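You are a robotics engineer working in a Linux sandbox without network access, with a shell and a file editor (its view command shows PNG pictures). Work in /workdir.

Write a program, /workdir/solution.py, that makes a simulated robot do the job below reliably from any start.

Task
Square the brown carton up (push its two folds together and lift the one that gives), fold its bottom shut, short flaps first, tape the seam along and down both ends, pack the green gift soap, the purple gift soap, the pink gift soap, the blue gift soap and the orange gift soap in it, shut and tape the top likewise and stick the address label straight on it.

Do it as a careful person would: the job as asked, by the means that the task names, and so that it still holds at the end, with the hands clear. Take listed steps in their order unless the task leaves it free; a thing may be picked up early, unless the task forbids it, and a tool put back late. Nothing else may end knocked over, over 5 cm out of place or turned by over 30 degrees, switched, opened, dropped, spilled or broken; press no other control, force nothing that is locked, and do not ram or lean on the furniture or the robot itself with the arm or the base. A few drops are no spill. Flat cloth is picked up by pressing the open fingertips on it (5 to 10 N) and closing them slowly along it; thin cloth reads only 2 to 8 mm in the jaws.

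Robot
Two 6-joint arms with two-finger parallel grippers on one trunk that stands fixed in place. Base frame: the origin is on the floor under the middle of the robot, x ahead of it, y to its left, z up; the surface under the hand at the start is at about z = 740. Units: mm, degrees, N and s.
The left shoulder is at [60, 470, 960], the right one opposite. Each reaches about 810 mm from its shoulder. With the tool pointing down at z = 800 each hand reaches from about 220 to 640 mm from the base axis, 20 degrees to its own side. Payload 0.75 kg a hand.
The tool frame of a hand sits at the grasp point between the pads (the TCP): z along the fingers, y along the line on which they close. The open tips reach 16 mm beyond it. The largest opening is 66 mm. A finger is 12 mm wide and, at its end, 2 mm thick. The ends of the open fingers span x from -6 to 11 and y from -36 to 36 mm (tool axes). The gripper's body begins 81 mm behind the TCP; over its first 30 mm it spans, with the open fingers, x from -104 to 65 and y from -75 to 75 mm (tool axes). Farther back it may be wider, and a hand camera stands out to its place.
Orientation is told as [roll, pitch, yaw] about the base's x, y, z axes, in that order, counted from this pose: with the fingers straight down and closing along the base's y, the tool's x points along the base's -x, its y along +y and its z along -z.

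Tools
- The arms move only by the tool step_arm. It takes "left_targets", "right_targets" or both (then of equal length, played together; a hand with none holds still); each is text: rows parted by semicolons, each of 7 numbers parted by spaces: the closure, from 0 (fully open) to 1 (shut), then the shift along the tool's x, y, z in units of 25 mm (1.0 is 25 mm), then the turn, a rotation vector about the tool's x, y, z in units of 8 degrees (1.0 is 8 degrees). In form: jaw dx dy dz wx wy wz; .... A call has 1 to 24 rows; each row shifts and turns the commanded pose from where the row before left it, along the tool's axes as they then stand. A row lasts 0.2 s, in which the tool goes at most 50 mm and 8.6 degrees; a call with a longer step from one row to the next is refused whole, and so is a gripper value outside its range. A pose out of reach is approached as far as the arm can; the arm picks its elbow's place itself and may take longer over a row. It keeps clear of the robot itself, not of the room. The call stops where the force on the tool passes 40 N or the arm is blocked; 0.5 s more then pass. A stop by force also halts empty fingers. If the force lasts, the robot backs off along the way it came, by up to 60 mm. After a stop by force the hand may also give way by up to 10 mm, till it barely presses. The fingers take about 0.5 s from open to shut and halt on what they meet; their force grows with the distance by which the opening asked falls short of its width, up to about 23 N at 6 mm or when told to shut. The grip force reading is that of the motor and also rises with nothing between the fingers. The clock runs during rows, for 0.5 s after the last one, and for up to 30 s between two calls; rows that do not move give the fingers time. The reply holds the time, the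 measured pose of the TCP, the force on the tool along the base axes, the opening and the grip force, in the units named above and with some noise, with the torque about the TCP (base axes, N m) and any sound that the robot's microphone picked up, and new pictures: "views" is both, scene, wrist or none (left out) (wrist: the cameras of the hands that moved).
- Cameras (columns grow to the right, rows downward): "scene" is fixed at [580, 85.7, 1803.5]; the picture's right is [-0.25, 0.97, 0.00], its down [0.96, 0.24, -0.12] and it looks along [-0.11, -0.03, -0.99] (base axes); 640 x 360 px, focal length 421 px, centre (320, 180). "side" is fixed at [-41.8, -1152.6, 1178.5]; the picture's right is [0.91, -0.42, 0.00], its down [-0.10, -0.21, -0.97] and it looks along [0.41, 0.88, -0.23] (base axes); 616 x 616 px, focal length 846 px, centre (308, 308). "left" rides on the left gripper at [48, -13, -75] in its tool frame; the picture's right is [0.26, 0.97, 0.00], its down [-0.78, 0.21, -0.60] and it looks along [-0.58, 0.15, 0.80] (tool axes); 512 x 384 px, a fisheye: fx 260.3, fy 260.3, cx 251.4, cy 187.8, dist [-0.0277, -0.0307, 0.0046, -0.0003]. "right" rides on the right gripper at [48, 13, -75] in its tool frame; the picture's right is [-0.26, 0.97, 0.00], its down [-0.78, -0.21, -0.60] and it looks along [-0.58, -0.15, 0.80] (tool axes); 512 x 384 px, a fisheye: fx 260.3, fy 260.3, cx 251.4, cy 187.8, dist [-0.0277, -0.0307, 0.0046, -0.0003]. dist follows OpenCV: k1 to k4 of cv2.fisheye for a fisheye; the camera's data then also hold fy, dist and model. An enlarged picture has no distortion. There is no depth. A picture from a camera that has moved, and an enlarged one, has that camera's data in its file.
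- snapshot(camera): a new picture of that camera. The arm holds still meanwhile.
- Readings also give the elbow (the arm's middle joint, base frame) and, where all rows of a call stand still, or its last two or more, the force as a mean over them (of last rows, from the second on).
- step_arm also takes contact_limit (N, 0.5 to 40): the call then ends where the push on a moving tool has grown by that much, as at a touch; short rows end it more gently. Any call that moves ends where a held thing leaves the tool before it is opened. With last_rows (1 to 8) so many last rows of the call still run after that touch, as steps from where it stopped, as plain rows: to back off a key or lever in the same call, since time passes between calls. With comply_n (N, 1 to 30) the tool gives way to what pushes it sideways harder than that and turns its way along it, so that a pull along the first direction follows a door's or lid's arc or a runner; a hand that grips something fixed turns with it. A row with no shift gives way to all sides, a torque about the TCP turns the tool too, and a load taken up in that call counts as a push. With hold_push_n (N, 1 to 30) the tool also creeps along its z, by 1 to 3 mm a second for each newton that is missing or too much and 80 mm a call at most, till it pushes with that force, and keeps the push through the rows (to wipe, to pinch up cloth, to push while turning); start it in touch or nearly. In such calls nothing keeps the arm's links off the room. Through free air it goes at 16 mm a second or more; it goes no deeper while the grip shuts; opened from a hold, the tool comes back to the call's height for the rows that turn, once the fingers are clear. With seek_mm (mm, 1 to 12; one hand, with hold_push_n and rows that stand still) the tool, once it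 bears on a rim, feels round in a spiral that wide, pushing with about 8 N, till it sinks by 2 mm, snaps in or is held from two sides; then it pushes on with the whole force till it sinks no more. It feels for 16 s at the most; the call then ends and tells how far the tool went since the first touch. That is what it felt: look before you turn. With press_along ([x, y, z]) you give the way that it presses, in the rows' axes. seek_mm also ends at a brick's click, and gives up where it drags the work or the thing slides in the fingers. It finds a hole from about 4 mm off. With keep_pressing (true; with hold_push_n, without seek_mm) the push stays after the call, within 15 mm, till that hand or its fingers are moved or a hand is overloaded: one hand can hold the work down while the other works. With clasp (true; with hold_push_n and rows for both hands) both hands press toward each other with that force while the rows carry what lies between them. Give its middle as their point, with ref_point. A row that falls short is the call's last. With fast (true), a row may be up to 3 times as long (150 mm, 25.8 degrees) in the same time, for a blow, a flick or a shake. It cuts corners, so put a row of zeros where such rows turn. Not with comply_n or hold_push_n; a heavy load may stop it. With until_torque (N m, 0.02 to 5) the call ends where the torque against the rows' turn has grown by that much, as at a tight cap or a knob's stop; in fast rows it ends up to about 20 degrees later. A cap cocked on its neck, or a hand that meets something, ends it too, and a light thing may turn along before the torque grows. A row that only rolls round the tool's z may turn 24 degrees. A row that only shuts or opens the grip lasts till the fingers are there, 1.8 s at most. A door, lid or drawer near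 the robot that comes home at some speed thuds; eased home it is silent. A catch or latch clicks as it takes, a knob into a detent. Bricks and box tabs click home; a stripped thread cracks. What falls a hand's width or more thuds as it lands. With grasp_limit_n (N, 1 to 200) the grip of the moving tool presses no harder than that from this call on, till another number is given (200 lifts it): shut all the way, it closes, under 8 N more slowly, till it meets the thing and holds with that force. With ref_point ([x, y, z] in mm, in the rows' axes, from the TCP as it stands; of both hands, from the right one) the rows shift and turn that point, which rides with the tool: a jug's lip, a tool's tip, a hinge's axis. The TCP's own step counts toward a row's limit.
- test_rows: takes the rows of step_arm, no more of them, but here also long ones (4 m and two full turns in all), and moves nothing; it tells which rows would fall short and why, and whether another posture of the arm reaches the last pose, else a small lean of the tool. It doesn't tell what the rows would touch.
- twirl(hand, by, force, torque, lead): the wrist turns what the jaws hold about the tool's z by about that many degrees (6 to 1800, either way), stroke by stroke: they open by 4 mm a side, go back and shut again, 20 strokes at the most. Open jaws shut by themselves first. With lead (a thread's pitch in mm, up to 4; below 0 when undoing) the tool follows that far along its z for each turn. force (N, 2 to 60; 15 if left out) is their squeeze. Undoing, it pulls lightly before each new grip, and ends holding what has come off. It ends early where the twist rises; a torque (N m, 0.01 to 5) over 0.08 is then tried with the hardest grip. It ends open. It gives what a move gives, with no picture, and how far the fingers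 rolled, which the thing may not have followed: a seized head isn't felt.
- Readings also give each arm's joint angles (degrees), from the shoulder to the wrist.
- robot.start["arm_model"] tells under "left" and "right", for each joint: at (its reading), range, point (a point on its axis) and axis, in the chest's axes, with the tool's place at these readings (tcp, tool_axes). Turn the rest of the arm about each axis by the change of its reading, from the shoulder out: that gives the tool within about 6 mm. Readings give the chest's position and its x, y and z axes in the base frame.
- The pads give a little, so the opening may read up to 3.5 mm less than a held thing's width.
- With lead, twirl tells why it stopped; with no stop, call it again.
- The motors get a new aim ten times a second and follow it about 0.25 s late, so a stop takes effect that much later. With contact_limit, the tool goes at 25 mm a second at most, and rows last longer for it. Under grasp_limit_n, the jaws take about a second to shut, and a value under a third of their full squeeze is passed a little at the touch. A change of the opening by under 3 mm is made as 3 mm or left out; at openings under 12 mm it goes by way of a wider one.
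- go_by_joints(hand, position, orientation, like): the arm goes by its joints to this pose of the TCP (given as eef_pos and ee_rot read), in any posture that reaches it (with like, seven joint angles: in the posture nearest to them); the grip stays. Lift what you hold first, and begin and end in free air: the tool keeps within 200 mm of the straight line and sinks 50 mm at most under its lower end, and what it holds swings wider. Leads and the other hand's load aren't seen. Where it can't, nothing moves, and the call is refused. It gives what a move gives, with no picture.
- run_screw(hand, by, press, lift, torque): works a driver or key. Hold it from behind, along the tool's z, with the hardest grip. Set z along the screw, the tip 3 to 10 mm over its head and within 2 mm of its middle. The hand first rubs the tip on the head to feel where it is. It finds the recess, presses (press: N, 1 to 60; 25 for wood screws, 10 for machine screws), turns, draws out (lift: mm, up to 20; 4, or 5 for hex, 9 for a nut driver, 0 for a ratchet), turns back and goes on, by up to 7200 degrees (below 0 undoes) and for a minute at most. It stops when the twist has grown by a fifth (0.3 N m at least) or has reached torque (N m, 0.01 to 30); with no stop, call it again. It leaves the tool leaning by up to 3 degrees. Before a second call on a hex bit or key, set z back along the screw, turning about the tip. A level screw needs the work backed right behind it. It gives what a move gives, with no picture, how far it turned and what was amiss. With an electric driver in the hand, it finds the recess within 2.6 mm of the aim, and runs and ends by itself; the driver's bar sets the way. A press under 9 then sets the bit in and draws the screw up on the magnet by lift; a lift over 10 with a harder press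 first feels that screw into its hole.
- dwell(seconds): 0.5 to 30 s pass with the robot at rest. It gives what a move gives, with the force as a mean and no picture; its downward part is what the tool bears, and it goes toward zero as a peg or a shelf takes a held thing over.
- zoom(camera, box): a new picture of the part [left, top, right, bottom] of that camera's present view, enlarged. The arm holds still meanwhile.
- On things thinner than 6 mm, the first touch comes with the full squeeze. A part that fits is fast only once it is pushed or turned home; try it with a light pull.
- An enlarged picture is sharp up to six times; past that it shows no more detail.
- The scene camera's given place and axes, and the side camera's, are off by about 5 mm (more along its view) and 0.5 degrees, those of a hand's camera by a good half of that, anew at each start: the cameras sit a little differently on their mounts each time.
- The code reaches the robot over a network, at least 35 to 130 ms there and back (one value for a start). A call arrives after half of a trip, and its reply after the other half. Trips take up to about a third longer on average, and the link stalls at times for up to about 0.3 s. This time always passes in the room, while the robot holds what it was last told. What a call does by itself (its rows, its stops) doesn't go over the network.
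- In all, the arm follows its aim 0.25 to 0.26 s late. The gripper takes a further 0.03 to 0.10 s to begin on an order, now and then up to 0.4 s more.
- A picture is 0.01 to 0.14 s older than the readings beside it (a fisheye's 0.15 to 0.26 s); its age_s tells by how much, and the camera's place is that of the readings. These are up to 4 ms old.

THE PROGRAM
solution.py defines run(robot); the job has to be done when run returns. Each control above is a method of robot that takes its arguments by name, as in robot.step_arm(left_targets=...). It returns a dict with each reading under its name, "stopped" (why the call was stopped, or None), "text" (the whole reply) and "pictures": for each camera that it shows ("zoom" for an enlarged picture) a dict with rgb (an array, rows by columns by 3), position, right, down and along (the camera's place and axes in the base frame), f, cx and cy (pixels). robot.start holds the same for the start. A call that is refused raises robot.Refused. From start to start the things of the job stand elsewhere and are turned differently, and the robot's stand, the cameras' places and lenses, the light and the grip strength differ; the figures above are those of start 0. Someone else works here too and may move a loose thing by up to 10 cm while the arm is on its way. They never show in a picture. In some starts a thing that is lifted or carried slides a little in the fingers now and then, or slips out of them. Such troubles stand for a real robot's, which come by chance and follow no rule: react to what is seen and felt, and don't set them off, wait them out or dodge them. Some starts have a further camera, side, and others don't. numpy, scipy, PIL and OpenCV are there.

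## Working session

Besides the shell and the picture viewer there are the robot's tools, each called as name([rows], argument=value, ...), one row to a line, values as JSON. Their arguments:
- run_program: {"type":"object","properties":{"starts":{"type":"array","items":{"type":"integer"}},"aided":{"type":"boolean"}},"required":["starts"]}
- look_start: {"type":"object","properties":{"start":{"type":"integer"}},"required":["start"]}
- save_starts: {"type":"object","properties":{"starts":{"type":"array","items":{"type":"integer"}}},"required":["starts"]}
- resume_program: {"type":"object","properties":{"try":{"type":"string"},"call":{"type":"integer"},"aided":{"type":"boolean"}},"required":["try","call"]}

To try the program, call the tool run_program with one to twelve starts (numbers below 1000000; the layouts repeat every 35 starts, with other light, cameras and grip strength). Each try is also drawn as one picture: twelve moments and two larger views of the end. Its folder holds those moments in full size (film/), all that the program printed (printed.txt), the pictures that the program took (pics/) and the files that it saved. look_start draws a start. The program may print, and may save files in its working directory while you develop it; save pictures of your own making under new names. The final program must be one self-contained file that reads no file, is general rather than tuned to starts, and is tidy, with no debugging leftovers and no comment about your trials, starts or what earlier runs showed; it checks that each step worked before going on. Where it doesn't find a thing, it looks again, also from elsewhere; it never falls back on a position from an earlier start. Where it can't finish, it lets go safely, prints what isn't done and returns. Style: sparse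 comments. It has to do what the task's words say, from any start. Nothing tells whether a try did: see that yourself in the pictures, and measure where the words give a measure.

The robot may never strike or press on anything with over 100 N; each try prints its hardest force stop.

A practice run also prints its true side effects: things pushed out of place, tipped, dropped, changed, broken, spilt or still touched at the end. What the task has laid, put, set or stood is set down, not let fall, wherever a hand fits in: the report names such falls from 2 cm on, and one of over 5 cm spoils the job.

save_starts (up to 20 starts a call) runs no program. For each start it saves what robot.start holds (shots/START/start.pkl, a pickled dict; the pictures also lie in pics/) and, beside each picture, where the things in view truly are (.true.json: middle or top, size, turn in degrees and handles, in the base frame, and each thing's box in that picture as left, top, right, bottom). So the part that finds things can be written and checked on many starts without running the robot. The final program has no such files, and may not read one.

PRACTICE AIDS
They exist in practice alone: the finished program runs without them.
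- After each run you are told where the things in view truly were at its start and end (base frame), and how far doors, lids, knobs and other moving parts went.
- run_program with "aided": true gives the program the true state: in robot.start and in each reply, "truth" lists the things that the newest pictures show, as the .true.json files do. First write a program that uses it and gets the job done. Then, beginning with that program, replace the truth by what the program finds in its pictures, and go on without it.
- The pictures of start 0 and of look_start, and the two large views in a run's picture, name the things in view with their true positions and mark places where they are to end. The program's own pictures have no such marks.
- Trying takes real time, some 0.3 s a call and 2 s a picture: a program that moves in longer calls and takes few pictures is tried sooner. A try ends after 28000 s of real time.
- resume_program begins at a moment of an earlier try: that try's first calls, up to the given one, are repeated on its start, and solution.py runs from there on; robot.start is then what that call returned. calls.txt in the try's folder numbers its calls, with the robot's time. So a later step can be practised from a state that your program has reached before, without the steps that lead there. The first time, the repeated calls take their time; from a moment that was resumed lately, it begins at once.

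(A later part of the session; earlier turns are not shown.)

```bash
cd /workdir; ls; grep -n "def " f/g_job.py; cat mk3.sh; cat dev/ov_un.py
```

```text
__pycache__
bak
camfit.py
dev
dry.py
f
hist.py
idfit.py
last.sh
lib1.py
mk.sh
mk2.sh
mk3.sh
mont.py
pics
rect.py
rect2.py
runs
shots
side.sh
solution.py
src
start0
t1.py
t10.py
t2.py
t3.py
t4.py
t5.py
t6.py
t7.py
t8.py
t9.py
tab.py
tab2.py
v
7:    def __init__(self, robot):
14:    def steps(self):
25:    def attempt(self, step):
39:    def possible_states(self):
48:    def look(self, *expected, corner=0, flaps=0):
50:        def fits(edges):
57:        def finder(picture):
67:    def survey(self):
87:    def soap_corners(self):
90:    def find_label(self, near, span, angle=0):
93:    def find_gun(self):
97:    def find_soaps(self):
99:        def finder(picture):
114:    def square(self):
130:    def squaring_place(self):
132:        def crowding(flat):
145:    def slide(self, flat, goal):
147:        def pose(arm, part):
162:    def pin(self):
170:        def pose(across, z, rot):
190:    def lift_fold(self, flat):
196:        def pose(along, up, dip=60):
200:        def over(angle):
226:    def unpin(self, flat):
241:    def stand_up(self):
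269:    def fold_short_flaps(self):
275:        def pose(arm, angle, off=3):
294:    def on_long_flap(self, arm, angle, along=20, off=3):
299:    def fold_long_flaps(self):
307:    def leave_long_flaps(self):
317:    def brace(self):
323:    def tape(self):
340:    def free_gun(self):
354:    def slide_gun(self, gun, shift):
368:    def lay_gun_flat(self):
381:    def draw_gun(self, *way):
390:    def hold_shut(self):
393:        def pose(up):
403:    def take_gun(self, gun):
430:    def run_tape(self, gun, ends):
451:    def put_gun(self, gun):
454:        def pose(angle):
#!/bin/bash
# mk3.sh 'args of drive'
cd /workdir; cat f/*.py dev/over.py dev/log.py $2 > solution.py; printf "\ndef run(robot): drive(robot,$1)\n" >> solution.py; python3 -m py_compile solution.py

_un=Job.unpin
def unpin(s,flat):
    mv=Arm.move
    def m(a,*w,**k):
        mv(a,*w,**k); f=lambda v:vec(v@flat.u,v@flat.n,v[2]).round()
        if a is s.left: s.eye.zoom(flat.top,400); say('un',f(a.at-flat.top),'lag',f(a.lag),a.force,'dip %.0f'%(acos(a.rot[2,2])-90),hinges())
    Arm.move=m
    try: _un(s,flat)
    finally: Arm.move=mv
Job.unpin=unpin
```

```bash
cd /workdir; cat f/g_job.py
```

```text
# ----------------------------------------------------------------------------------------- the job

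TRIES = 4


class Job:
    def __init__(self, robot):
        self.rig = Rig(robot)
        self.eye = Eye(self.rig)
        self.left, self.right = self.rig.arms
        self.carton = self.ledge = self.pinch = None
        self.inside_without = {}

    def steps(self):
        return [("find the things", self.survey), ("square the carton", self.square),
                ("stand it bottom up", self.stand_up), ("fold the bottom's short flaps", self.fold_short_flaps),
                ("fold the bottom's long flaps", self.fold_long_flaps), ("tape the bottom", self.tape),
                ("turn the carton over", self.turn_over), ("move it to the soaps", lambda: self.drag(self.packing_place, 90)),
                ("break its flaps in", self.break_in),
                *((f"pack the {colour} soap", lambda colour=colour: self.pack(colour)) for colour in WRAPPERS),
                ("spread its flaps", self.spread),
                ("move it back", lambda: self.drag(self.taping_place, self.taping_angle)), ("fold the top", self.fold_top),
                ("tape the top", self.tape), ("stick the label on", self.stick_label)]

    def attempt(self, step):
        """After trouble: let go, see how the carton has been left, and try again."""
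        for failures in range(TRIES):
            try:
                if failures and self.carton:
                    self.look(*self.possible_states(), corner=12, flaps=28)
                return step()
            except Trouble as trouble:
                for arm in self.rig.arms:
                    arm.let_go()
                if failures == TRIES - 1:
                    raise
                print("Trying again:", trouble)

    def possible_states(self):
        box = self.carton
        if box.stance == LYING:
            return [box, *(Carton(LYING, box.top, box.angle, corner) for corner in (2, 25, 50, 75, 95)),
                    Carton(ON_FLAPS, self.taping_place, self.taping_angle)]
        rolled = [Carton(stance, self.turning_place, 90) for stance in (ON_END, STANDING) if stance != box.stance]
        return [box, *rolled, *(box.folded(short, short, left, right) for short, left, right in (
            (0, 0, 0), (50, 0, -25), (90, 0, 0), (85, 50, -25), (85, 52, 52), (90, 90, 90)))]

    def look(self, *expected, corner=0, flaps=0):
        """Find the carton in one of the expected states, from which its corner and flaps may differ that far."""
        def fits(edges):
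            for guess in expected:
                moved = guess.fitted(edges, 130, 35)[0]
                for start, shift, part in ((guess, 20, 1), (guess, 8, .25), (moved, 8, 1)):
                    carton, score = start.fitted(edges, shift, shift / 2, part * corner, part * np.array(flaps))
                    yield score * np.interp(norm(carton.top - guess.top), (15, 45), (1, .82)), carton

        def finder(picture):
            score, carton = max(fits(Edges(picture, expected[0].middle)), key=lambda fit: fit[0])
            return carton if score > (.23 if self.carton else .16) else None

        expected = expected or [self.carton]
        self.rig.carton = expected[0]
        self.rig.tuck()
        self.carton = self.rig.carton = self.eye.find("the carton", finder, expected[0].middle, 480)
        return self.carton

    def survey(self):
        for arm in self.rig.arms:
            drawn_in = arm.q + vec(0, -12, 12, 0, 0, 0)
            arm.jump(drawn_in, drawn_in)
        self.rig.tuck()
        self.eye.survey()
        self.label = self.find_label(vec(390, -420, LABEL_TOP), 200)
        self.soaps = self.find_soaps()
        self.right_bound = self.label.at(80, 198)[1]
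        self.left_bound = self.soap_corners()[:, 1].min()
        self.look(Carton(LYING, (420, (self.right_bound + self.left_bound) / 2 + 60), 0, 2))
        self.edge, self.rig.card = find_bounds(self.eye.overview(), self.carton)
        self.gun_home = self.find_gun()
        ahead, beside_gun = max(self.edge + 102, 385), self.right_bound + 215
        before_card = np.clip(self.rig.card.middle[0] - 220, max(self.edge + 102, 366), ahead)
        self.taping_place = vec(before_card, max(self.right_bound + 137, .7 * self.right_bound + 83, -105), TABLE)
        self.taping_angle = bearing(self.taping_place - self.right.shoulder)
        self.turning_place = vec(ahead, max(beside_gun, min(35, self.left_bound - 205)), TABLE)
        self.packing_place = vec(ahead, min(max(beside_gun, 35), self.left_bound - 98), TABLE)

    def soap_corners(self):
        return np.array([soap.at(a, b) for soap in self.soaps.values() for a in (-39, 39) for b in (-25, 25)])

    def find_label(self, near, span, angle=0):
        return self.eye.find("the label", lambda picture: find_label(picture, near, span, angle), near, 2 * span + 170)

    def find_gun(self):
        near = self.label.at(50, 120, -40)
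        return self.eye.find("the tape gun", lambda picture: find_gun(picture, near), near, 380)

    def find_soaps(self):
        """All the soaps, by the colours of their wrappers."""
        def finder(picture):
            soaps = find_soaps(picture, near, 310)
            return len(soaps) == len(WRAPPERS) and (soaps, picture)

        near = vec(490, 350, SOAP_TOP)
        soaps, picture = self.eye.find("one of the soaps", finder, near, 620)
        likenesses = np.array([likeness(picture, soap) for soap in soaps])
        if likenesses.max(axis=1).min() < .1:
            picture = self.eye.from_hand(np.mean([soap.middle for soap in soaps], axis=0))
            likenesses += [likeness(picture, soap) for soap in soaps]
        _, order = linear_sum_assignment(-likenesses.T)
        return {colour: soaps[index] for colour, index in zip(WRAPPERS, order)}

    # ------------------------------------------------------------------------------------ squaring

    def square(self):
        if self.carton.corner > 72:
            return
        for _ in range(3):
            flat, goal = self.carton, self.squaring_place()
            if flat.corner > 20 or max(norm(flat.at(u, 0, 0) - goal.at(u, 0, 0)) for u in (-260, 110)) < 7:
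                break
            self.slide(flat, goal)
            self.look(goal)
        self.pin()
        flat = self.look()
        self.lift_fold(flat)
        self.unpin(flat)
        if self.look(Carton(LYING, flat.top, flat.angle, 88), flat, corner=20).corner < 72:
            raise Trouble("the carton is not square")

    def squaring_place(self):
        """As clear as may be of the card, the robot's deck, the tape board and the soaps."""
        def crowding(flat):
            along, across = ((soaps - flat.top) @ axis for axis in (flat.u, flat.n))
            beyond = card.ahead(flat.corners).max()
            gaps = (-.3 * (beyond + 3), -2 * (beyond - 9),
                    flat.at(-22, -121, 0)[0] - max(330, self.edge + 16),
                    flat.at(-271, -91, 0)[1] - self.right_bound - 24,
                    along[np.abs(across) < 150].min(initial=160) / 2 - 80)
            return -np.minimum(gaps, 0).sum()

        card, soaps = self.rig.card, self.soap_corners()
        return min((Carton(LYING, (x, self.right_bound + y), angle, 2) for angle in (0, card.angle / 2, card.angle)
                    for x in np.arange(max(470, self.edge + 140), 415, -2) for y in (300, 295, 305, 310)), key=crowding)

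    def slide(self, flat, goal):
        """Move the flat carton with a fingertip of each hand pressed on it; one end may lie up on a board."""
        def pose(arm, part):
            along = 85 if arm is self.left else -225
            at = flat.at(along, across, 12) * (1 - part) + goal.at(along, across, 12) * part
            return To(at, aim(bearing(at - arm.shoulder), 77), 1)

        across = np.clip(390 - flat.top[0], -35, 35)
        for arm in self.rig.arms:
            arm.approach(pose(arm, 0).by(UP * 12), pose(arm, 1), back=UP * 100)
        self.rig.move({arm: [pose(arm, 0).pushing(-6 * UP)] for arm in self.rig.arms}, speed=20)
        for part in np.linspace(0, 1, 6):
            self.rig.move({arm: [pose(arm, part).by(UP * max(arm.at[2] - TABLE - 15, 0))] for arm in self.rig.arms}, speed=40)
        for _ in range(2):
            self.rig.move({arm: [To(arm.goal.at + level(pose(arm, 1).at - arm.at, 0)), To()] for arm in self.rig.arms})
        self.rig.move({arm: [To(arm.at + UP * 8, push=ZERO), To(arm.at + UP * 110)] for arm in self.rig.arms}, speed=70)

    def pin(self):
        """Hold the lowest wall down by the narrow ledge of its flap that the flap above leaves bare.

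        The hand leans back as far as the robot's deck allows, or the rising flaps would meet it.
        """
        flat, arm, ledge = self.carton, self.left, self.ledge
        force = 2 * flat.n - 13 * UP

        def pose(across, z, rot):
            return To(level(flat.at(-22, across, 0), z), rot, 1)

        rots = [aim(flat.angle + azimuth, dip, 90) for dip in range(41, 55) for azimuth in (6, 12, 18)]
        rots = [rot for rot in rots if norm(arm.wrist(pose(-117, TABLE, rot))) < REACH] or rots
        arm.travel(*(pose(across, TABLE + up, aim(flat.angle + 8, 46, 90)) for across, up in ((-115, 150), (-125, 0))))
        behind, pinning = (arm.first_allowed(pose(across, TABLE + 3, rot).pushing(push) for rot in rots).rot
                           for across, push in ((-126, ZERO), (-117, force)))
        if ledge is None:
            arm.go(pose(-100, TABLE + 23, pinning))
            ledge = arm.feel(22) - 8
            arm.shift(UP * 12, speed=40)
        arm.go(pose(-126, ledge + 18, behind), speed=60)
        arm.go(pose(-125, ledge + 3, behind), speed=20)
        arm.move(pose(-116, ledge + 3, pinning), pose(-113, ledge - 1.5, pinning), speed=15, spin=10)
        arm.press(force)
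        if not -2.4 < arm.at[2] - ledge < 3:
            raise Trouble("the finger missed the ledge")
        arm.busy, self.ledge = True, ledge

    def lift_fold(self, flat):
        """Hook a finger under the far fold and take it over, well past upright, as it springs back."""
        arm, other = self.right, self.left
        arm.tip = vec(0, -33, 16)
        off_tape_roll = np.interp((self.gun_home.at(*HUB) - flat.at(-351, -91, 0))[0], (50, 95), (62, 88))

        def pose(along, up, dip=60):
            azimuth = flat.angle + np.interp(up, (25, 90), (off_tape_roll, 88))
            return To(flat.at(along, -91, up), frame(aim(azimuth, dip)[:, 2], UP), 0)

        def over(angle):
            radius, dip = np.interp(angle, (85, 120), (146, 130)), np.interp(angle, (90, 135), (60, 46))
            return pose(-110 - radius * cos(angle), 2 + radius * sin(angle), dip)

        arm.approach(pose(-271, 18), over(90), over(140), back=UP * 120)
        for along in (-271, -279, -264):
            arm.go(pose(along, 18), speed=30)
            height = arm.feel(26) - TABLE + 1.5
            if height < 9:
                break
            arm.move(pose(along, 22), speed=30)
        else:
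            raise Trouble("there is no bare table beside the carton")
        arm.go(pose(along, height + 4), pose(along, height), speed=15)
        arm.move(pose(-255, height), To(push=3 * flat.u), speed=15)
        pinning, pinned, angles = other.force[2], other.at[2], np.linspace(12, 138, 10)
        for angle in angles:
            arm.move(over(angle - 7), over(angle), speed=40)
            if other.force[2] < pinning - 10 or abs(other.at[2] - pinned) > 2.6:
                arm.move(*(over(back).pushing(ZERO) for back in angles[angles <= angle][::-1]))
                raise Trouble("the carton is caught or has slipped from under the finger")
        self.rig.wait(12)
        arm.move(*(over(angle).pushing(ZERO) for angle in np.arange(128, 75, -10)), speed=70)
        arm.shift(UP * 70 - flat.u * 20)
        arm.empty()

    def unpin(self, flat):
        """A fingertip may have got under the flap's edge, so it is drawn out level while the carton is held."""
        arm, other = self.left, self.right
        top = To(flat.at(-22, -10, 2 * SHORT + 3), jaw=1)
        other.go(top.by(UP * 30))
        other.move(top.pushing(2 * flat.u - 7 * UP), speed=30)
        arm.shift(UP * 6, speed=40)
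        arm.grip(.78)
        out = arm.first_allowed(To(arm.goal.at - flat.n * 22 + UP * 3, turn(flat.u, steeper) @ arm.goal.rot)
                                for steeper in range(0, 13, 3))
        arm.move(out, out.by(UP * 20 - flat.n * 12), out.by(UP * 50 - flat.n * 17), speed=25, spin=15)
        arm.shift(UP * 65 - flat.n * 10, speed=60)
        other.shift(UP * 50, speed=50)
        arm.busy = False

    def stand_up(self):
        """Take the lying carton by its upper flap and stand it at the taping place, bottom up."""
        if self.carton.stance != LYING:
            return
        self.square()
        tube, arm = self.carton, self.left
        goal = Carton(ON_FLAPS, self.taping_place, self.taping_angle)
        arm.tip = ZERO
        grip = To(level(tube.middle, TABLE + 152) + tube.u * 55 - tube.n * 98, aim(tube.angle - 22, 0, 90), 0)
        carried = [tube.tumbled(tube.middle + (goal.top - tube.middle) * t ** 2,
                                rot_z((goal.angle - tube.angle) * t ** 2) @ turn(tube.u, 90 * t), 24)(grip).shut()
                   for t in np.linspace(0, 1, 13)]
        back = -grip.rot[:, 2]
        arm.approach(grip.by(back * 50 + UP * 26), grip, *carried, back=UP * 60)
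        arm.go(grip.by(back * 28 + UP * 22), grip.by(back * 12 + UP * 4), grip, speed=50)
        arm.grip(1, rows=5)
        if not 1 < arm.gap < 8:
            raise Trouble("the flap is not in the jaws")
        arm.load = .09
        arm.go(*carried)
        arm.move(carried[-1].by(-UP * 24), speed=20)
        arm.empty()
        arm.grip(.4)
        arm.shift(UP * 75)
        self.look(goal, corner=12, flaps=6)

    # ------------------------------------------------------------------------- folding the bottom

    def fold_short_flaps(self):
        """Both at once, so that the light carton stays put, and far past level, as they spring back."""
        self.put_back()
        box = self.carton
        across = max(20, (norm((box.top - self.right.shoulder)[:2]) - 500) / 3)

        def pose(arm, angle, off=3):
            inward, length = arm.side * box.u, np.interp(angle, (40, 100, 150), (52, 44, 40))
            at = box.at(-arm.side * 111, across, -6) + flap_point(inward, angle, length, off)
            if arm is self.right:
                slant = tan(15) * box.n + tan(np.interp(angle, (0, 80, 150), (3, 8, 0))) * inward
            else:
                slant = tan(10) * box.n + tan(np.interp(angle, (0, 90, 150), (25, 20, 2))) * inward
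            return To(at, frame(slant - UP, box.u), 1)

        angles = np.linspace(0, 150, 11)
        for arm in self.rig.arms:
            arm.approach(pose(arm, 0, 30), pose(arm, 60), pose(arm, 150), back=UP * 55 - box.u * arm.side * 20)
        self.rig.follow({arm: [pose(arm, angle) for angle in angles] for arm in self.rig.arms})
        self.rig.wait(6)
        self.rig.move({arm: [pose(arm, angle).pushing(ZERO) for angle in (140, 120, 100, 80, 60)]
                       + [pose(arm, 60).by(UP * 80 - box.u * arm.side * 15)] for arm in self.rig.arms})
        if self.look(box.folded(90, 90, 0, 0), corner=6, flaps=(40, 40, 8, 8)).flaps[:2].min() < 50:
            raise Trouble("a short flap stands up")

    def on_long_flap(self, arm, angle, along=20, off=3):
        box, length = self.carton, np.interp(angle, (30, 85), (58, 48))
        at = box.at(along, -arm.side * SHORT, -2) + flap_point(arm.side * box.n, angle, length, off)
        return To(at, aim(box.angle + (30 if arm is self.right else 225), 38), 1)

    def fold_long_flaps(self):
        self.put_back()
        box, pose = self.carton, self.on_long_flap
        for arm in self.rig.arms:
            arm.approach(pose(arm, 0, off=25), pose(arm, 85), back=UP * 70 - arm.side * (box.n + box.u) * 20)
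        self.rig.follow({arm: [pose(arm, angle) for angle in np.linspace(-5, 85, 9)[1:]] for arm in self.rig.arms})
        self.leave_long_flaps()

    def leave_long_flaps(self):
        """After a while, so that they take a set."""
        box, pose = self.carton, self.on_long_flap
        self.rig.wait(5)
        self.rig.move({arm: [pose(arm, angle).pushing(ZERO) for angle in (80, 60, 40)]
                       + [pose(arm, 40).by(UP * 55 - arm.side * (box.n + box.u) * 25)] for arm in self.rig.arms})
        outcomes = [box.folded(85, 85, *long) for long in ((52, 52), (52, -12), (-12, 52))]
        if self.look(*outcomes, flaps=(0, 0, 25, 25)).flaps[2:].min() < 35:
            raise Trouble("a long flap stands up")

    def brace(self):
        """Where the left hand holds the shut carton, beside the seam."""
        return To(self.carton.at(10, 58, 0), aim(self.carton.angle + 215, 48), 1)

    # -------------------------------------------------------------------------------------- taping

    def tape(self):
        """What one strip has left bare gets another strip over it."""
        ends = set()
        for _ in range(3):
            self.put_back()
            lying = self.free_gun()
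            self.hold_shut()
            gun = self.take_gun(lying)
            try:
                self.run_tape(gun, ends)
            finally:
                self.put_gun(gun)
            box = self.look(self.carton.folded(90, 90, 90, 90))
            if len(ends) == 2 and taped_part(self.eye.close_up(box.top, 300), box) > .93:
                return
        raise Trouble("the tape does not cover the seam and its ends")

    def free_gun(self):
        """A gun that has slipped and fallen is laid back in its place, clear of the feeder and the carton."""
        for _ in range(5):
            try:
                gun = self.find_gun()
            except Trouble:
                self.lay_gun_flat()
                continue
            astray = gun.at(42, 0) - self.gun_home.at(42, 8)
            if abs(astray[0]) < 35 and abs(astray[1]) < 16:
                return gun
            self.slide_gun(gun, -astray)
        raise Trouble("the gun is not in its place")

    def slide_gun(self, gun, shift):
        """By its hub, whose height tells whether it lies flat."""
        arm, hub = self.right, To(level(gun.at(*HUB), HUB_TOP), aim(90, 68, 180), .25)
        arm.empty()
        arm.approach(hub.by(UP * 65), hub.by(shift), back=UP * 60)
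        height = arm.feel(80, 2.5)
        if height > HUB_TOP + 10:
            arm.shift(UP * 100)
            self.rig.tuck()
            return self.lay_gun_flat()
        arm.go(To(level(hub.at, height + 1.5)), speed=15)
        arm.grip(1, rows=4)
        self.draw_gun(*(To(arm.goal.at + shift * part) for part in (.5, 1)))

    def lay_gun_flat(self):
        """One that stands on its roll or leans on the feeder is drawn clear by its handle and tipped over."""
        arm, home = self.right, self.gun_home
        handle = self.eye.find("the tape gun", lambda picture: find_raised_handle(picture, home.middle), home.middle, 420)
        grip = To(handle.at(-30, 0, -24), aim(handle.angle, 78), .1)
        clear = To(level(home.at(50, 55), grip.at[2]), aim(home.angle + 12, 78))
        tipped = To(clear.at + UP * 30, turn(heading(home.angle), 34) @ clear.rot)
        arm.empty()
        arm.approach(grip.by(UP * 66), grip, tipped)
        arm.lower(grip)
        arm.grip(1, rows=8, grasp_limit_n=14)
        self.draw_gun(To(vec(grip.at[0], *clear.at[1:])), clear, tipped)

    def draw_gun(self, *way):
        arm = self.right
        with suppress(Trouble):
            self.rig.follow({arm: way}, most=6)
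        arm.move(To(jaw=.1, push=ZERO), To(), To(), grasp_limit_n=200)
        arm.shift(UP * 30, speed=25)
        arm.shift(UP * 90)
        self.rig.tuck()

    def hold_shut(self):
        box, arm = self.carton, self.left

        def pose(up):
            return To(box.at(92, 0, up), aim(box.angle - 90, 48), 0)

        arm.approach(pose(70), pose(0), back=UP * 20)
        self.rig.follow({arm: [pose(up) for up in (45, 30, 15, 5)]}, tries=2)
        arm.hold_down(pose(0), 18)
        arm.busy = True
        if arm.at[2] > box.top[2] + 14:
            raise Trouble("the flaps do not go down")

    def take_gun(self, gun):
        """A light grip lets the gun's head sink until its handle bears on the hand; then the grip tightens."""
        arm = self.right
        arm.tip = ZERO
        off_feeder = np.interp((gun.at(44, 0) - self.label.at(44, 0))[1], (99, 111, 117), (16, 4, 1))
        grip = To(gun.at(42, 0, -6), turn(heading(gun.angle), -off_feeder) @ aim(gun.angle, 72, 180), .4)
        arm.approach(grip.by(UP * 70), grip, back=UP * 70)
        seen = refined(self.eye.glance(arm), gun, HANDLE, 12, 3)
        if not seen:
            raise Trouble("the gun's handle is not under the hand")
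        grip, gun = gun.carrying(grip, seen), seen
        arm.go(grip.by(UP * 43), speed=50)
        arm.lower(grip.by(UP * 3))
        arm.go(grip, speed=25)
        arm.grip(1, rows=8, grasp_limit_n=12)
        if not 15 < arm.gap < 34:
            raise Trouble("the gun's handle is not in the jaws")
        arm.load = .4
        arm.move(*(To(gun.at(226 - 184 * cos(angle), 0, 184 * sin(angle) - 6)) for angle in (12, 24, 36)), speed=60)
        arm.shift(UP * 15, speed=60)
        arm.grip(1, rows=5, grasp_limit_n=200)
        arm.shift(UP * 80)
        if not 15 < arm.gap < 27:
            raise Trouble("the gun slipped")
        arm.busy = True
        return Gun(arm, self.eye, self.carton)

    def run_tape(self, gun, ends):
        """Up one end, along the seam and down the other end; `ends` gathers those that have taken the tape."""
        box, other, brace = self.carton, self.left, self.brace()
        gun.bring()
        laid, cuts = gun.stroke(FIRST_END, -46, -2, 0 if FIRST_END in ends else 2), gun.cuts
        gun.over_first_edge()
        if not gun.stroke(SEAM, -91, 30, 3):
            raise Trouble("the tape does not stick to the flaps")
        if laid and gun.cuts == cuts:
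            ends.add(FIRST_END)
        other.move(To(push=ZERO), To(box.at(105, 20, 45)), To(jaw=1))
        other.glide([other.posture(brace.by(box.u * 40 + box.n * 12 + UP * 45), brace)])
        other.go(brace.by(UP * 20))
        other.hold_down(brace, 19)
        cuts, laid = gun.cuts, gun.stroke(SEAM, 30, 103, 2)
        gun.over_last_edge()
        whole = laid and gun.cuts == cuts
        if gun.stroke(LAST_END, -16, -60, 0 if LAST_END in ends else 2) and whole:
            ends.add(LAST_END)
        gun.cut()

    def put_gun(self, gun):
        arm, other, home = self.right, self.left, self.gun_home

        def pose(angle):
            return To(home.at(220 - 182 * cos(angle), 9, 184 * sin(angle) - 7), aim(home.angle, 72, 180))

        if arm.gap < 15:
            raise Trouble("the gun slipped")
        other.shift(UP * 40, UP * 60)
        other.busy = False
        self.rig.tuck(other)
        with suppress(Trouble):
            gun.leave()
        arm.tip = ZERO
        gun.carry(pose(0).by(UP * 220), pose(0))
        arm.go(pose(31).by(UP * 25))
        arm.move(pose(31), pose(27), speed=30)
        arm.grip(1, grasp_limit_n=9)
        arm.load = .2
        arm.move(*map(pose, (21, 14, 7, 0)), speed=30)
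        arm.load = 0
        arm.grip(.45, rows=4, grasp_limit_n=200)
        arm.shift(UP * 30 - arm.rot[:, 2] * 60, UP * 80)
        arm.empty()
        arm.busy = False
```

```bash
cd /workdir; cat f/b_arm.py; cat f/i_run.py
```

```text
# -------------------------------------------------------------------------------------------- arms

JOINT_RANGE = np.array([[-175, 175], [-104, 70], [2, 178], [-175, 175], [-105, 126], [-175, 175]], float)
STIFFNESS = vec(77, 477, 409, 18, 67, 19)           # N m / rad
SAG = vec(0, .11, .1, .6, .35, 0)                   # degrees / N m
STICTION = vec(.13, .29, .2, .18, .24, .13)         # degrees
STICTION_LOADED = vec(0, .055, .045, 0, 0, 0)       # degrees / N m
UPPER_ARM, FOREARM, HAND = vec(60, 0, 300), 300, 199.7
REACH = 558                                         # shoulder to wrist; farther out the joints bind
TIP = vec(0, 0, 16)
HAND_OUTLINE = np.array([(x, side * y, z) for side in (-1, 1) for x, y, z in (
    (0, 36, 16), (25, 75, -73), (-25, 75, -73), (25, 75, -98), (-25, 75, -98), (65, 25, -70),
    (-110, 25, -96), (-110, 25, -138), (-45, 35, -200), *((36, 35, -back) for back in range(125, 201, 15)))], float)
CLUTTER_TOP = 850


class Row(NamedTuple):
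    """Joint angles that are wanted, and those that must be ordered to get them from soft joints."""
    wanted: np.ndarray
    ordered: np.ndarray
    jaw: float
    push: np.ndarray
    slack: np.ndarray


def margin(q):
    return np.minimum(q - JOINT_RANGE[:, 0], JOINT_RANGE[:, 1] - q).min()


class Arm:
    def __init__(self, rig, name):
        self.rig, self.name = rig, name
        self.side = 1 if name == "right" else -1
        self.shoulder = vec(60, -470 * self.side, 960)
        self.zero = np.zeros(6)     # how far the joints truly stand from their readings
        self.bias = np.zeros(6)
        self.busy = False
        self.empty()
        self.read(rig.robot.start)
        self.rest(0)

    def empty(self):
        self.tip, self.load, self.held = TIP, 0, np.zeros((0, 3))

    def pose(self, q):
        tcp, rot, _ = self.forward(q)
        return To(tcp + rot @ self.tip, rot, self.row.jaw, self.row.push)

    @property
    def at(self):
        return self.pose(self.q).at

    @property
    def rot(self):
        return self.pose(self.q).rot

    @property
    def goal(self):
        return self.pose(self.row.wanted)

    @property
    def lag(self):
        return self.goal.at - self.at

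    def read(self, reply):
        rot = Rotation.from_euler("xyz", reply[self.name + "_ee_rot"], True).as_matrix() @ FINGERS_DOWN
        self.gap, self.force = reply[self.name + "_finger_gap"], reply[self.name + "_force"]
        self.q = np.delete(vec(*reply[self.name + "_joint angles"]), 2)
        for q in self.inverse(To(reply[self.name + "_eef_pos"] + rot @ self.tip, rot)):
            finer = wrap(q + self.zero)
            if abs(finer[4]) > 8 and np.abs(finer - self.q).max() < 5:
                self.q = finer

    def rest(self, jaw):
        self.row, self.synced = Row(self.q, self.q, jaw, ZERO, np.zeros(6)), False

    def forward(self, q):
        """The TCP, the tool's axes, and a point and an axis for each joint."""
        s, q = self.side, q + self.zero
        waist = rot_z(s * q[0])
        forearm = waist @ rot_y(q[1] + q[2])
        rolled = forearm @ rot_z(s * q[3])
        rot = rolled @ rot_y(q[4]) @ rot_z(s * q[5])
        shoulder = self.shoulder
        elbow = shoulder + waist @ rot_y(q[1]) @ UPPER_ARM
        wrist = elbow + FOREARM * forearm[:, 2]
        points = np.array([shoulder, shoulder, elbow, wrist, wrist, wrist])
        axes = np.array([s * UP, waist[:, 1], waist[:, 1], s * forearm[:, 2], rolled[:, 1], s * rot[:, 2]])
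        return wrist + HAND * rot[:, 2], rot, (points, axes)

    def wrist(self, pose):
        return pose.at - pose.rot @ (self.tip + HAND * UP) - self.shoulder

    def eased(self, pose):
        """The pose, with the hand leant back about its working point as far as the arm's reach asks."""
        wrist, point = self.wrist(pose), pose.at - self.shoulder
        if norm(wrist) <= REACH:
            return pose
        hand, distance = norm(point - wrist), norm(point)
        lean = (acos(unit(point - wrist) @ unit(point))
                - acos((hand ** 2 + distance ** 2 - REACH ** 2) / (2 * hand * distance)))
        return pose._replace(rot=turn(unit(np.cross(wrist, point)), -min(lean, 35)) @ pose.rot)

    def inverse(self, pose):
        """The joint angles for a pose, with the wrist bent either way."""
        wrist, upper, crank = self.wrist(pose), norm(UPPER_ARM), atan(UPPER_ARM[0], UPPER_ARM[2])
        span = norm(wrist)
        if span > upper + FOREARM - 1:
            return []
        waist = bearing(wrist)
        lean = acos(wrist[2] / span) - acos((upper ** 2 + span ** 2 - FOREARM ** 2) / (2 * upper * span))
        bend = acos((span ** 2 - upper ** 2 - FOREARM ** 2) / (2 * upper * FOREARM))
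        w = (rot_z(waist) @ rot_y(lean + bend)).T @ pose.rot
        return [wrap(vec(self.side * waist, lean - crank, bend + crank, self.side * atan(s * w[1, 2], s * w[0, 2]),
                         s * acos(w[2, 2]), self.side * atan(s * w[2, 1], -s * w[2, 0])) - self.zero) for s in (1, -1)]

    def track(self, poses, q):
        """Joint angles along poses, going on from q without regard to the joints' ranges."""
        path = []
        for pose in poses:
            steps = [wrap(other - q) for other in self.inverse(self.eased(pose))]
            if not steps:
                raise Trouble(f"the {self.name} hand cannot reach {pose.at.round()}")
            q = q + min(steps, key=lambda step: np.abs(step).max())
            path.append(q)

    def postures(self, poses):
        """For each way to bend the wrist: its least margin along poses, and its angles at the first."""
        poses = [pose.pushing(ZERO) for pose in poses]
        fine = poses[:1] + [a.toward(b, t) for a, b in zip(poses, poses[1:]) for t in (.25, .5, .75, 1)]
        if any(not self.inverse(self.eased(pose)) for pose in fine):
            return []
        paths = [self.track(fine, q) for q in self.inverse(self.eased(poses[0]))]
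        return [(min(min(margin(q), 2 * abs(q[4])) for q in path), path[0]) for path in paths]

    def jacobian(self, q):
        tcp, rot, (points, axes) = self.forward(q)
        return np.cross(axes, tcp + rot @ self.tip - points).T / 1000

    def gravity(self, q):
        tcp, rot, (points, axes) = self.forward(q)
        shoulder, elbow, wrist = points[1:4]
        masses = ((1, .8, shoulder + .8 * (elbow - shoulder)), (2, 1.1, (elbow + wrist) / 2),
                  (5, 1.1, wrist + 90 * rot[:, 2]), (5, self.load, tcp + 60 * rot[:, 2]))
        return sum(9.81e-3 * kg * np.cross(centre - points, axes)[:, 2] * (np.arange(6) <= last)
                   for last, kg, centre in masses)

    def rows(self, steps):
        """Turn (angles, jaw, push) steps into rows that make up for sag, friction and the push."""
        last, rows = self.row, []
        for q, jaw, push in steps:
            if margin(q) < -8 or np.abs(q - last.wanted).max() > 60:
                raise Trouble(f"the {self.name} wrist cannot turn that way")
            q = np.clip(q, *JOINT_RANGE.T)
            slack, weight = np.clip(last.slack + (q - last.wanted) / .04, -1, 1), self.gravity(q)
            ordered = (q + self.bias - SAG * weight + (STICTION + STICTION_LOADED * np.abs(weight)) * slack
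                       + np.degrees(self.jacobian(q).T @ push / STIFFNESS))
            count = self.count(last.ordered, ordered, 48, 8.4)
            rows += [Row(q, part, jaw, push, slack) for part in np.linspace(last.ordered, ordered, count + 1)[1:]]
            last = rows[-1]
        return rows

    def count(self, first, last, shift, angle):
        """How many rows a move by the joints needs to keep each within a shift and a turn."""
        parts = 1 + int(np.abs(last - first).max() / 10)
        poses = [self.forward(q - self.zero) for q in np.linspace(first, last, parts + 1)]
        return 1 + int(parts * max(max(norm(b[0] - a[0]) / shift, norm(turn_between(a[1], b[1])) / angle)
                                   for a, b in zip(poses, poses[1:])))

    def spell(self, rows):
        poses = [self.forward(row.ordered - self.zero) for row in [self.row] + rows]
        return ";".join(" ".join(f"{value:.5f}" for value in (
            row.jaw, *a[1].T @ (b[0] - a[0]) / 25, *turn_between(a[1], b[1]) / 8))
            for row, a, b in zip(rows, poses, poses[1:]))

    def sweep(self, postures, speed):
        steps, last = [], self.row.wanted
        for q in postures:
            count = max(self.count(last, q, speed * .2, 7.8), int(np.abs(q - last).max() / 14) + 1)
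            steps += [(part, self.row.jaw, ZERO) for part in np.linspace(last, q, count + 1)[1:]]
            last = q
        return steps

    def jump(self, wanted, ordered):
        tcp, rot, _ = self.forward(ordered - self.zero)
        self.rig.call("go_by_joints", hand=self.name, position=tcp.tolist(),
                      orientation=Rotation.from_matrix(rot @ FINGERS_DOWN).as_euler("xyz", True).tolist(),
                      like=np.insert(ordered, 2, 0).tolist())
        self.row, self.synced = self.row._replace(wanted=wanted, ordered=ordered), True

    def sync(self):
        """After a stop the robot's aim is only roughly known, and rows count from it."""
        if not self.synced:
            self.jump(self.row.wanted, self.row.ordered)

    def outline(self, q):
        tcp, rot, _ = self.forward(q)
        return tcp + np.vstack([HAND_OUTLINE, self.held]) @ rot.T

    def first_allowed(self, poses):
        """The first of some near poses that the robot does not find too close to its own deck."""
        for pose in map(self.goal.then, poses):
            row = self.rows([(self.track([pose], self.row.wanted)[0], pose.jaw, pose.push)])[-1]
            if "fall short" not in self.rig.call("test_rows", **{self.name + "_targets": self.spell([row])})["text"]:
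                break
        return pose

    def is_free(self, q):
        points = self.outline(q)
        other = self.rig.left if self is self.rig.right else self.rig.right
        elbow, wrist = other.forward(other.q)[2][0][2:4]
        links = np.vstack([np.linspace(elbow, wrist, 5), other.outline(other.q)])
        return (points[:, 2] > self.rig.floor(points)).all() and norm(points[:, None] - links, axis=2).min() > 55

    def route(self, goal):
        """Postures that lead to `goal`, raised at the shoulder just enough to pass over everything."""
        for lifts in sorted(product(range(0, 73, 8), repeat=2), key=lambda pair: sum(pair) + max(pair) / 2):
            vias = [np.maximum(q - vec(0, lift, 0, 0, 0, 0), np.minimum(q, JOINT_RANGE[:, 0] + 25))
                    for q, lift in zip((self.row.wanted, goal), lifts)]
            if all(map(self.is_free, vias)) and all(map(self.is_free, np.linspace(*vias, 30))):
                return vias + [goal]
        raise Trouble(f"the {self.name} arm has no free way")

    def glide(self, postures, speed=220):
        """Go through postures by the joints. Rows cannot pass a straight wrist, so that is jumped over."""
        self.bias, pending, last = np.zeros(6), [], self.row.wanted
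        self.sync()
        for q in postures:
            if last[4] * q[4] < 0:
                before, after = (last + (q - last) * np.clip((abs(last[4]) + d) / abs(q - last)[4], 0, 1)
                                 for d in (-14, 14))
                self.rig.play({self: self.sweep(pending + [before], speed)})
                self.jump(after, after)
                pending = []
            pending.append(q)
            last = q
        self.rig.play({self: self.sweep(pending, speed)})

    def posture(self, *poses):
        """The joint angles for the first pose that serve the later ones best."""
        choices = [(least, q) for least, q in self.postures(poses) if least > 0]
        if not choices:
            raise Trouble(f"the {self.name} hand cannot reach {poses[0].at.round()} and on")
        return max(choices, key=lambda c: min(c[0], 25) - np.abs(c[1] - self.q).max() / 50 + 4 * (c[1][4] > 0))[1]

    def travel(self, *poses):
        if poses[0].jaw is not None:
            self.row = self.row._replace(jaw=poses[0].jaw)
        self.glide(self.route(self.posture(*poses)))

    def approach(self, start, *later, back=UP * 70):
        self.travel(start.by(back), start, *later)
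        self.go(start)

    def move(self, *way, **options):
        self.rig.move({self: way}, **options)

    def shift(self, *shifts, **options):
        start = self.goal.at
        self.move(*(To(start + total, push=ZERO) for total in np.cumsum(shifts, axis=0)), **options)

    def go(self, *way, **options):
        self.move(*way, **options)
        self.rig.trim(self)

    def grip(self, jaw, rows=3, **options):
        self.rig.play({self: [(self.row.wanted, jaw, self.row.push)] * rows}, **options)

    def lower(self, goal):
        """Go down in short moves, so that what is in the way is noticed before it is pressed hard."""
        start = self.goal
        for part in np.linspace(0, 1, int(norm(goal.at - start.at) / 8) + 2)[1:]:
            height = self.at[2]
            self.move(start.toward(start.then(goal), part), speed=25)
            if self.lag[2] < -4.5 and height - self.at[2] < 3:
                raise Trouble(f"something is in the {self.name} hand's way")

    def feel(self, reach, step=1.5):
        """Creep down until more than the joints' friction holds the hand back; give the height at which it rests."""
        start, forces = self.goal.at, []
        for depth in np.arange(step, reach + 2 * step, step):
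            self.move(To(start - UP * depth), speed=20)
            if len(forces) > 2 and self.force[2] > 1.2 * np.median(forces) + 4:
                return self.at[2]
            forces.append(self.force[2])
        raise Trouble(f"the {self.name} hand felt nothing")

    def press(self, force):
        """Bear on what the hand touches, with every joint's friction taken up the way that it pushes."""
        self.row = self.row._replace(wanted=self.q, slack=np.clip(self.jacobian(self.q).T @ force / .3, -1, 1))
        self.move(To(push=force), To())

    def hold_down(self, pose, force):
        for part in (.6, .8, 1):
            self.move(pose.pushing(-force * part * UP), speed=30)
            if self.force[2] > 26:
                break

    def dab(self, pose):
        self.move(pose.by(UP * 10), pose.pushing(-7 * UP), To(), pose.by(UP * 10).pushing(ZERO), speed=50)

    def relax(self):
        self.row = self.row._replace(slack=-self.row.slack)
        self.move(To(push=ZERO), To())

    def let_go(self):
        """Set down what is still held, except the sticky label, and draw back."""
        with suppress(Trouble):
            if self.row.push.any():
                self.relax()
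            if self.load:
                self.grip(1)
            if self.load and self.gap > 1:
                self.feel(self.at[2] - TABLE, 4)
        self.tip, self.load, self.busy = TIP, 0, False
        with suppress(Trouble):
            if self.gap > 1 and not len(self.held):
                self.grip(max(.75 - self.gap / 66, 0), grasp_limit_n=200)
            if self.at[2] < 1000:
                self.shift(-40 * self.rot[:, 2], UP * 80)


class Rig:
    """Both arms, and the room that they have to keep clear of."""

    def __init__(self, robot):
        self.robot, self.sounds = robot, []
        self.left, self.right = self.arms = Arm(self, "left"), Arm(self, "right")
        self.card, self.carton = Thing(vec(540, 0, TABLE), 0), None

    def floor(self, points):
        """How high a travelling hand must stay over these places."""
        floor = np.clip(TABLE + 1.6 * (self.card.ahead(points) + 40), CLUTTER_TOP, 1040)
        if self.carton is not None:
            floor = np.maximum(floor, self.carton.roof(points))
        return floor

    def call(self, tool, **options):
        try:
            reply = getattr(self.robot, tool)(**options)
        except self.robot.Refused as refusal:
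            raise Trouble(f"{tool} was refused: {refusal}") from None
        for line in reply["text"].splitlines():
            if line.startswith("heard:"):
                self.sounds += line[6:].replace(",", " ").split()
        for arm in self.arms if "left_eef_pos" in reply else ():
            arm.read(reply)
            if reply["stopped"]:
                arm.rest(arm.row.jaw)
        if reply["stopped"]:
            raise Trouble(reply["stopped"])
        return reply

    def play(self, paths, **options):
        """A row that falls short ends its call for both hands, so the rows after it are sent again."""
        paths = {arm: arm.rows(steps) for arm, steps in paths.items()}
        done, count = 0, max(map(len, paths.values()))
        while done < count:
            parts = {arm: (rows + rows[-1:] * count)[done:min(done + 24, count)] for arm, rows in paths.items()}
            targets = {arm.name + "_targets": arm.spell(rows) for arm, rows in parts.items()}
            for arm, rows in parts.items():
                arm.row = rows[-1]
            short = re.search(r"the arm can: row (\d+)", self.call("step_arm", views="none", **targets, **options)["text"])
            done += int(short[1]) if short else 24
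            for arm, rows in parts.items() if short else ():
                arm.row, arm.synced = rows[int(short[1]) - 1], False

    def move(self, ways, speed=100, spin=38, **options):
        """Take the hands through their waypoints on straight lines, in step with each other."""
        now, poses = {arm: arm.goal for arm in ways}, {arm: [] for arm in ways}
        for stage in zip_longest(*ways.values(), fillvalue=To()):
            legs = {arm: (now[arm], now[arm].then(way)) for arm, way in zip(ways, stage)}
            count = int(np.ceil(max(max(5 * norm(b.at - a.at) / speed, 5 * norm(turn_between(a.rot, b.rot)) / spin,
                                        norm(b.push - a.push) / 3, 1) for a, b in legs.values())))
            for arm, (start, end) in legs.items():
                poses[arm] += [start.toward(end, (i + 1) / count) for i in range(count)]
                now[arm] = end
        self.play({arm: [(q, pose.jaw, pose.push) for q, pose in zip(arm.track(path, arm.row.wanted), path)]
                   for arm, path in poses.items()}, **options)

    def trim(self, *arms):
        """Work off what is left of the hands' lag in free air."""
        for _ in range(2):
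            arms = [arm for arm in arms if norm(arm.lag) > 1]
            for arm in arms:
                error, slack = arm.row.wanted - arm.q, arm.row.slack
                off = np.abs(error) > .05
                arm.bias = np.clip(arm.bias + .7 * error * off * (np.abs(slack) > .99), -.35, .35)
                arm.row = arm.row._replace(slack=np.where(off, np.sign(error), slack))
            if arms:
                self.move({arm: [To()] * 2 for arm in arms})

    def follow(self, ways, tolerance=5, tries=3, most=12):
        """Like move, against a resistance: the push grows with the lag, up to `most` each way."""
        for stage in zip(*ways.values()):
            for _ in range(tries):
                steps = {}
                for arm, way in zip(ways, stage):
                    jacobian = arm.jacobian(arm.q)
                    give, axes = np.linalg.eigh(1000 * (jacobian / STIFFNESS) @ jacobian.T)
                    push = axes.T @ arm.row.push + .7 * np.minimum(1 / give, 1.2) * (axes.T @ arm.lag)
                    steps[arm] = [way.pushing(axes @ np.clip(push, -most, most))]
                self.move(steps, speed=60)
                if all(norm(arm.lag) < tolerance for arm in ways):
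                    break

    def wait(self, seconds):
        self.call("dwell", seconds=seconds)

    def tuck(self, *arms):
        """Fold arms away, out of the scene camera's sight and each other's way."""
        routes = {}
        for arm in arms or [arm for arm in self.arms if not arm.busy]:
            goal = np.r_[-50, -45, 122, arm.row.wanted[3:]]
            if np.abs(goal - arm.row.wanted).max() > 1:
                arm.sync()
                arm.bias, routes[arm] = np.zeros(6), arm.sweep(arm.route(goal), speed=235)
        if routes:
            self.play(routes)




def run(robot):
    job = Job(robot)
    steps = job.steps()
    for index, (_, step) in enumerate(steps):
        try:
            job.attempt(step)
        except Trouble as trouble:
            with suppress(Trouble):
                job.rig.tuck()
            print(f"Giving up: {trouble}. Not done:", "; ".join(name for name, _ in steps[index:]))
            return
    print("The carton is packed, taped and labelled.")
```

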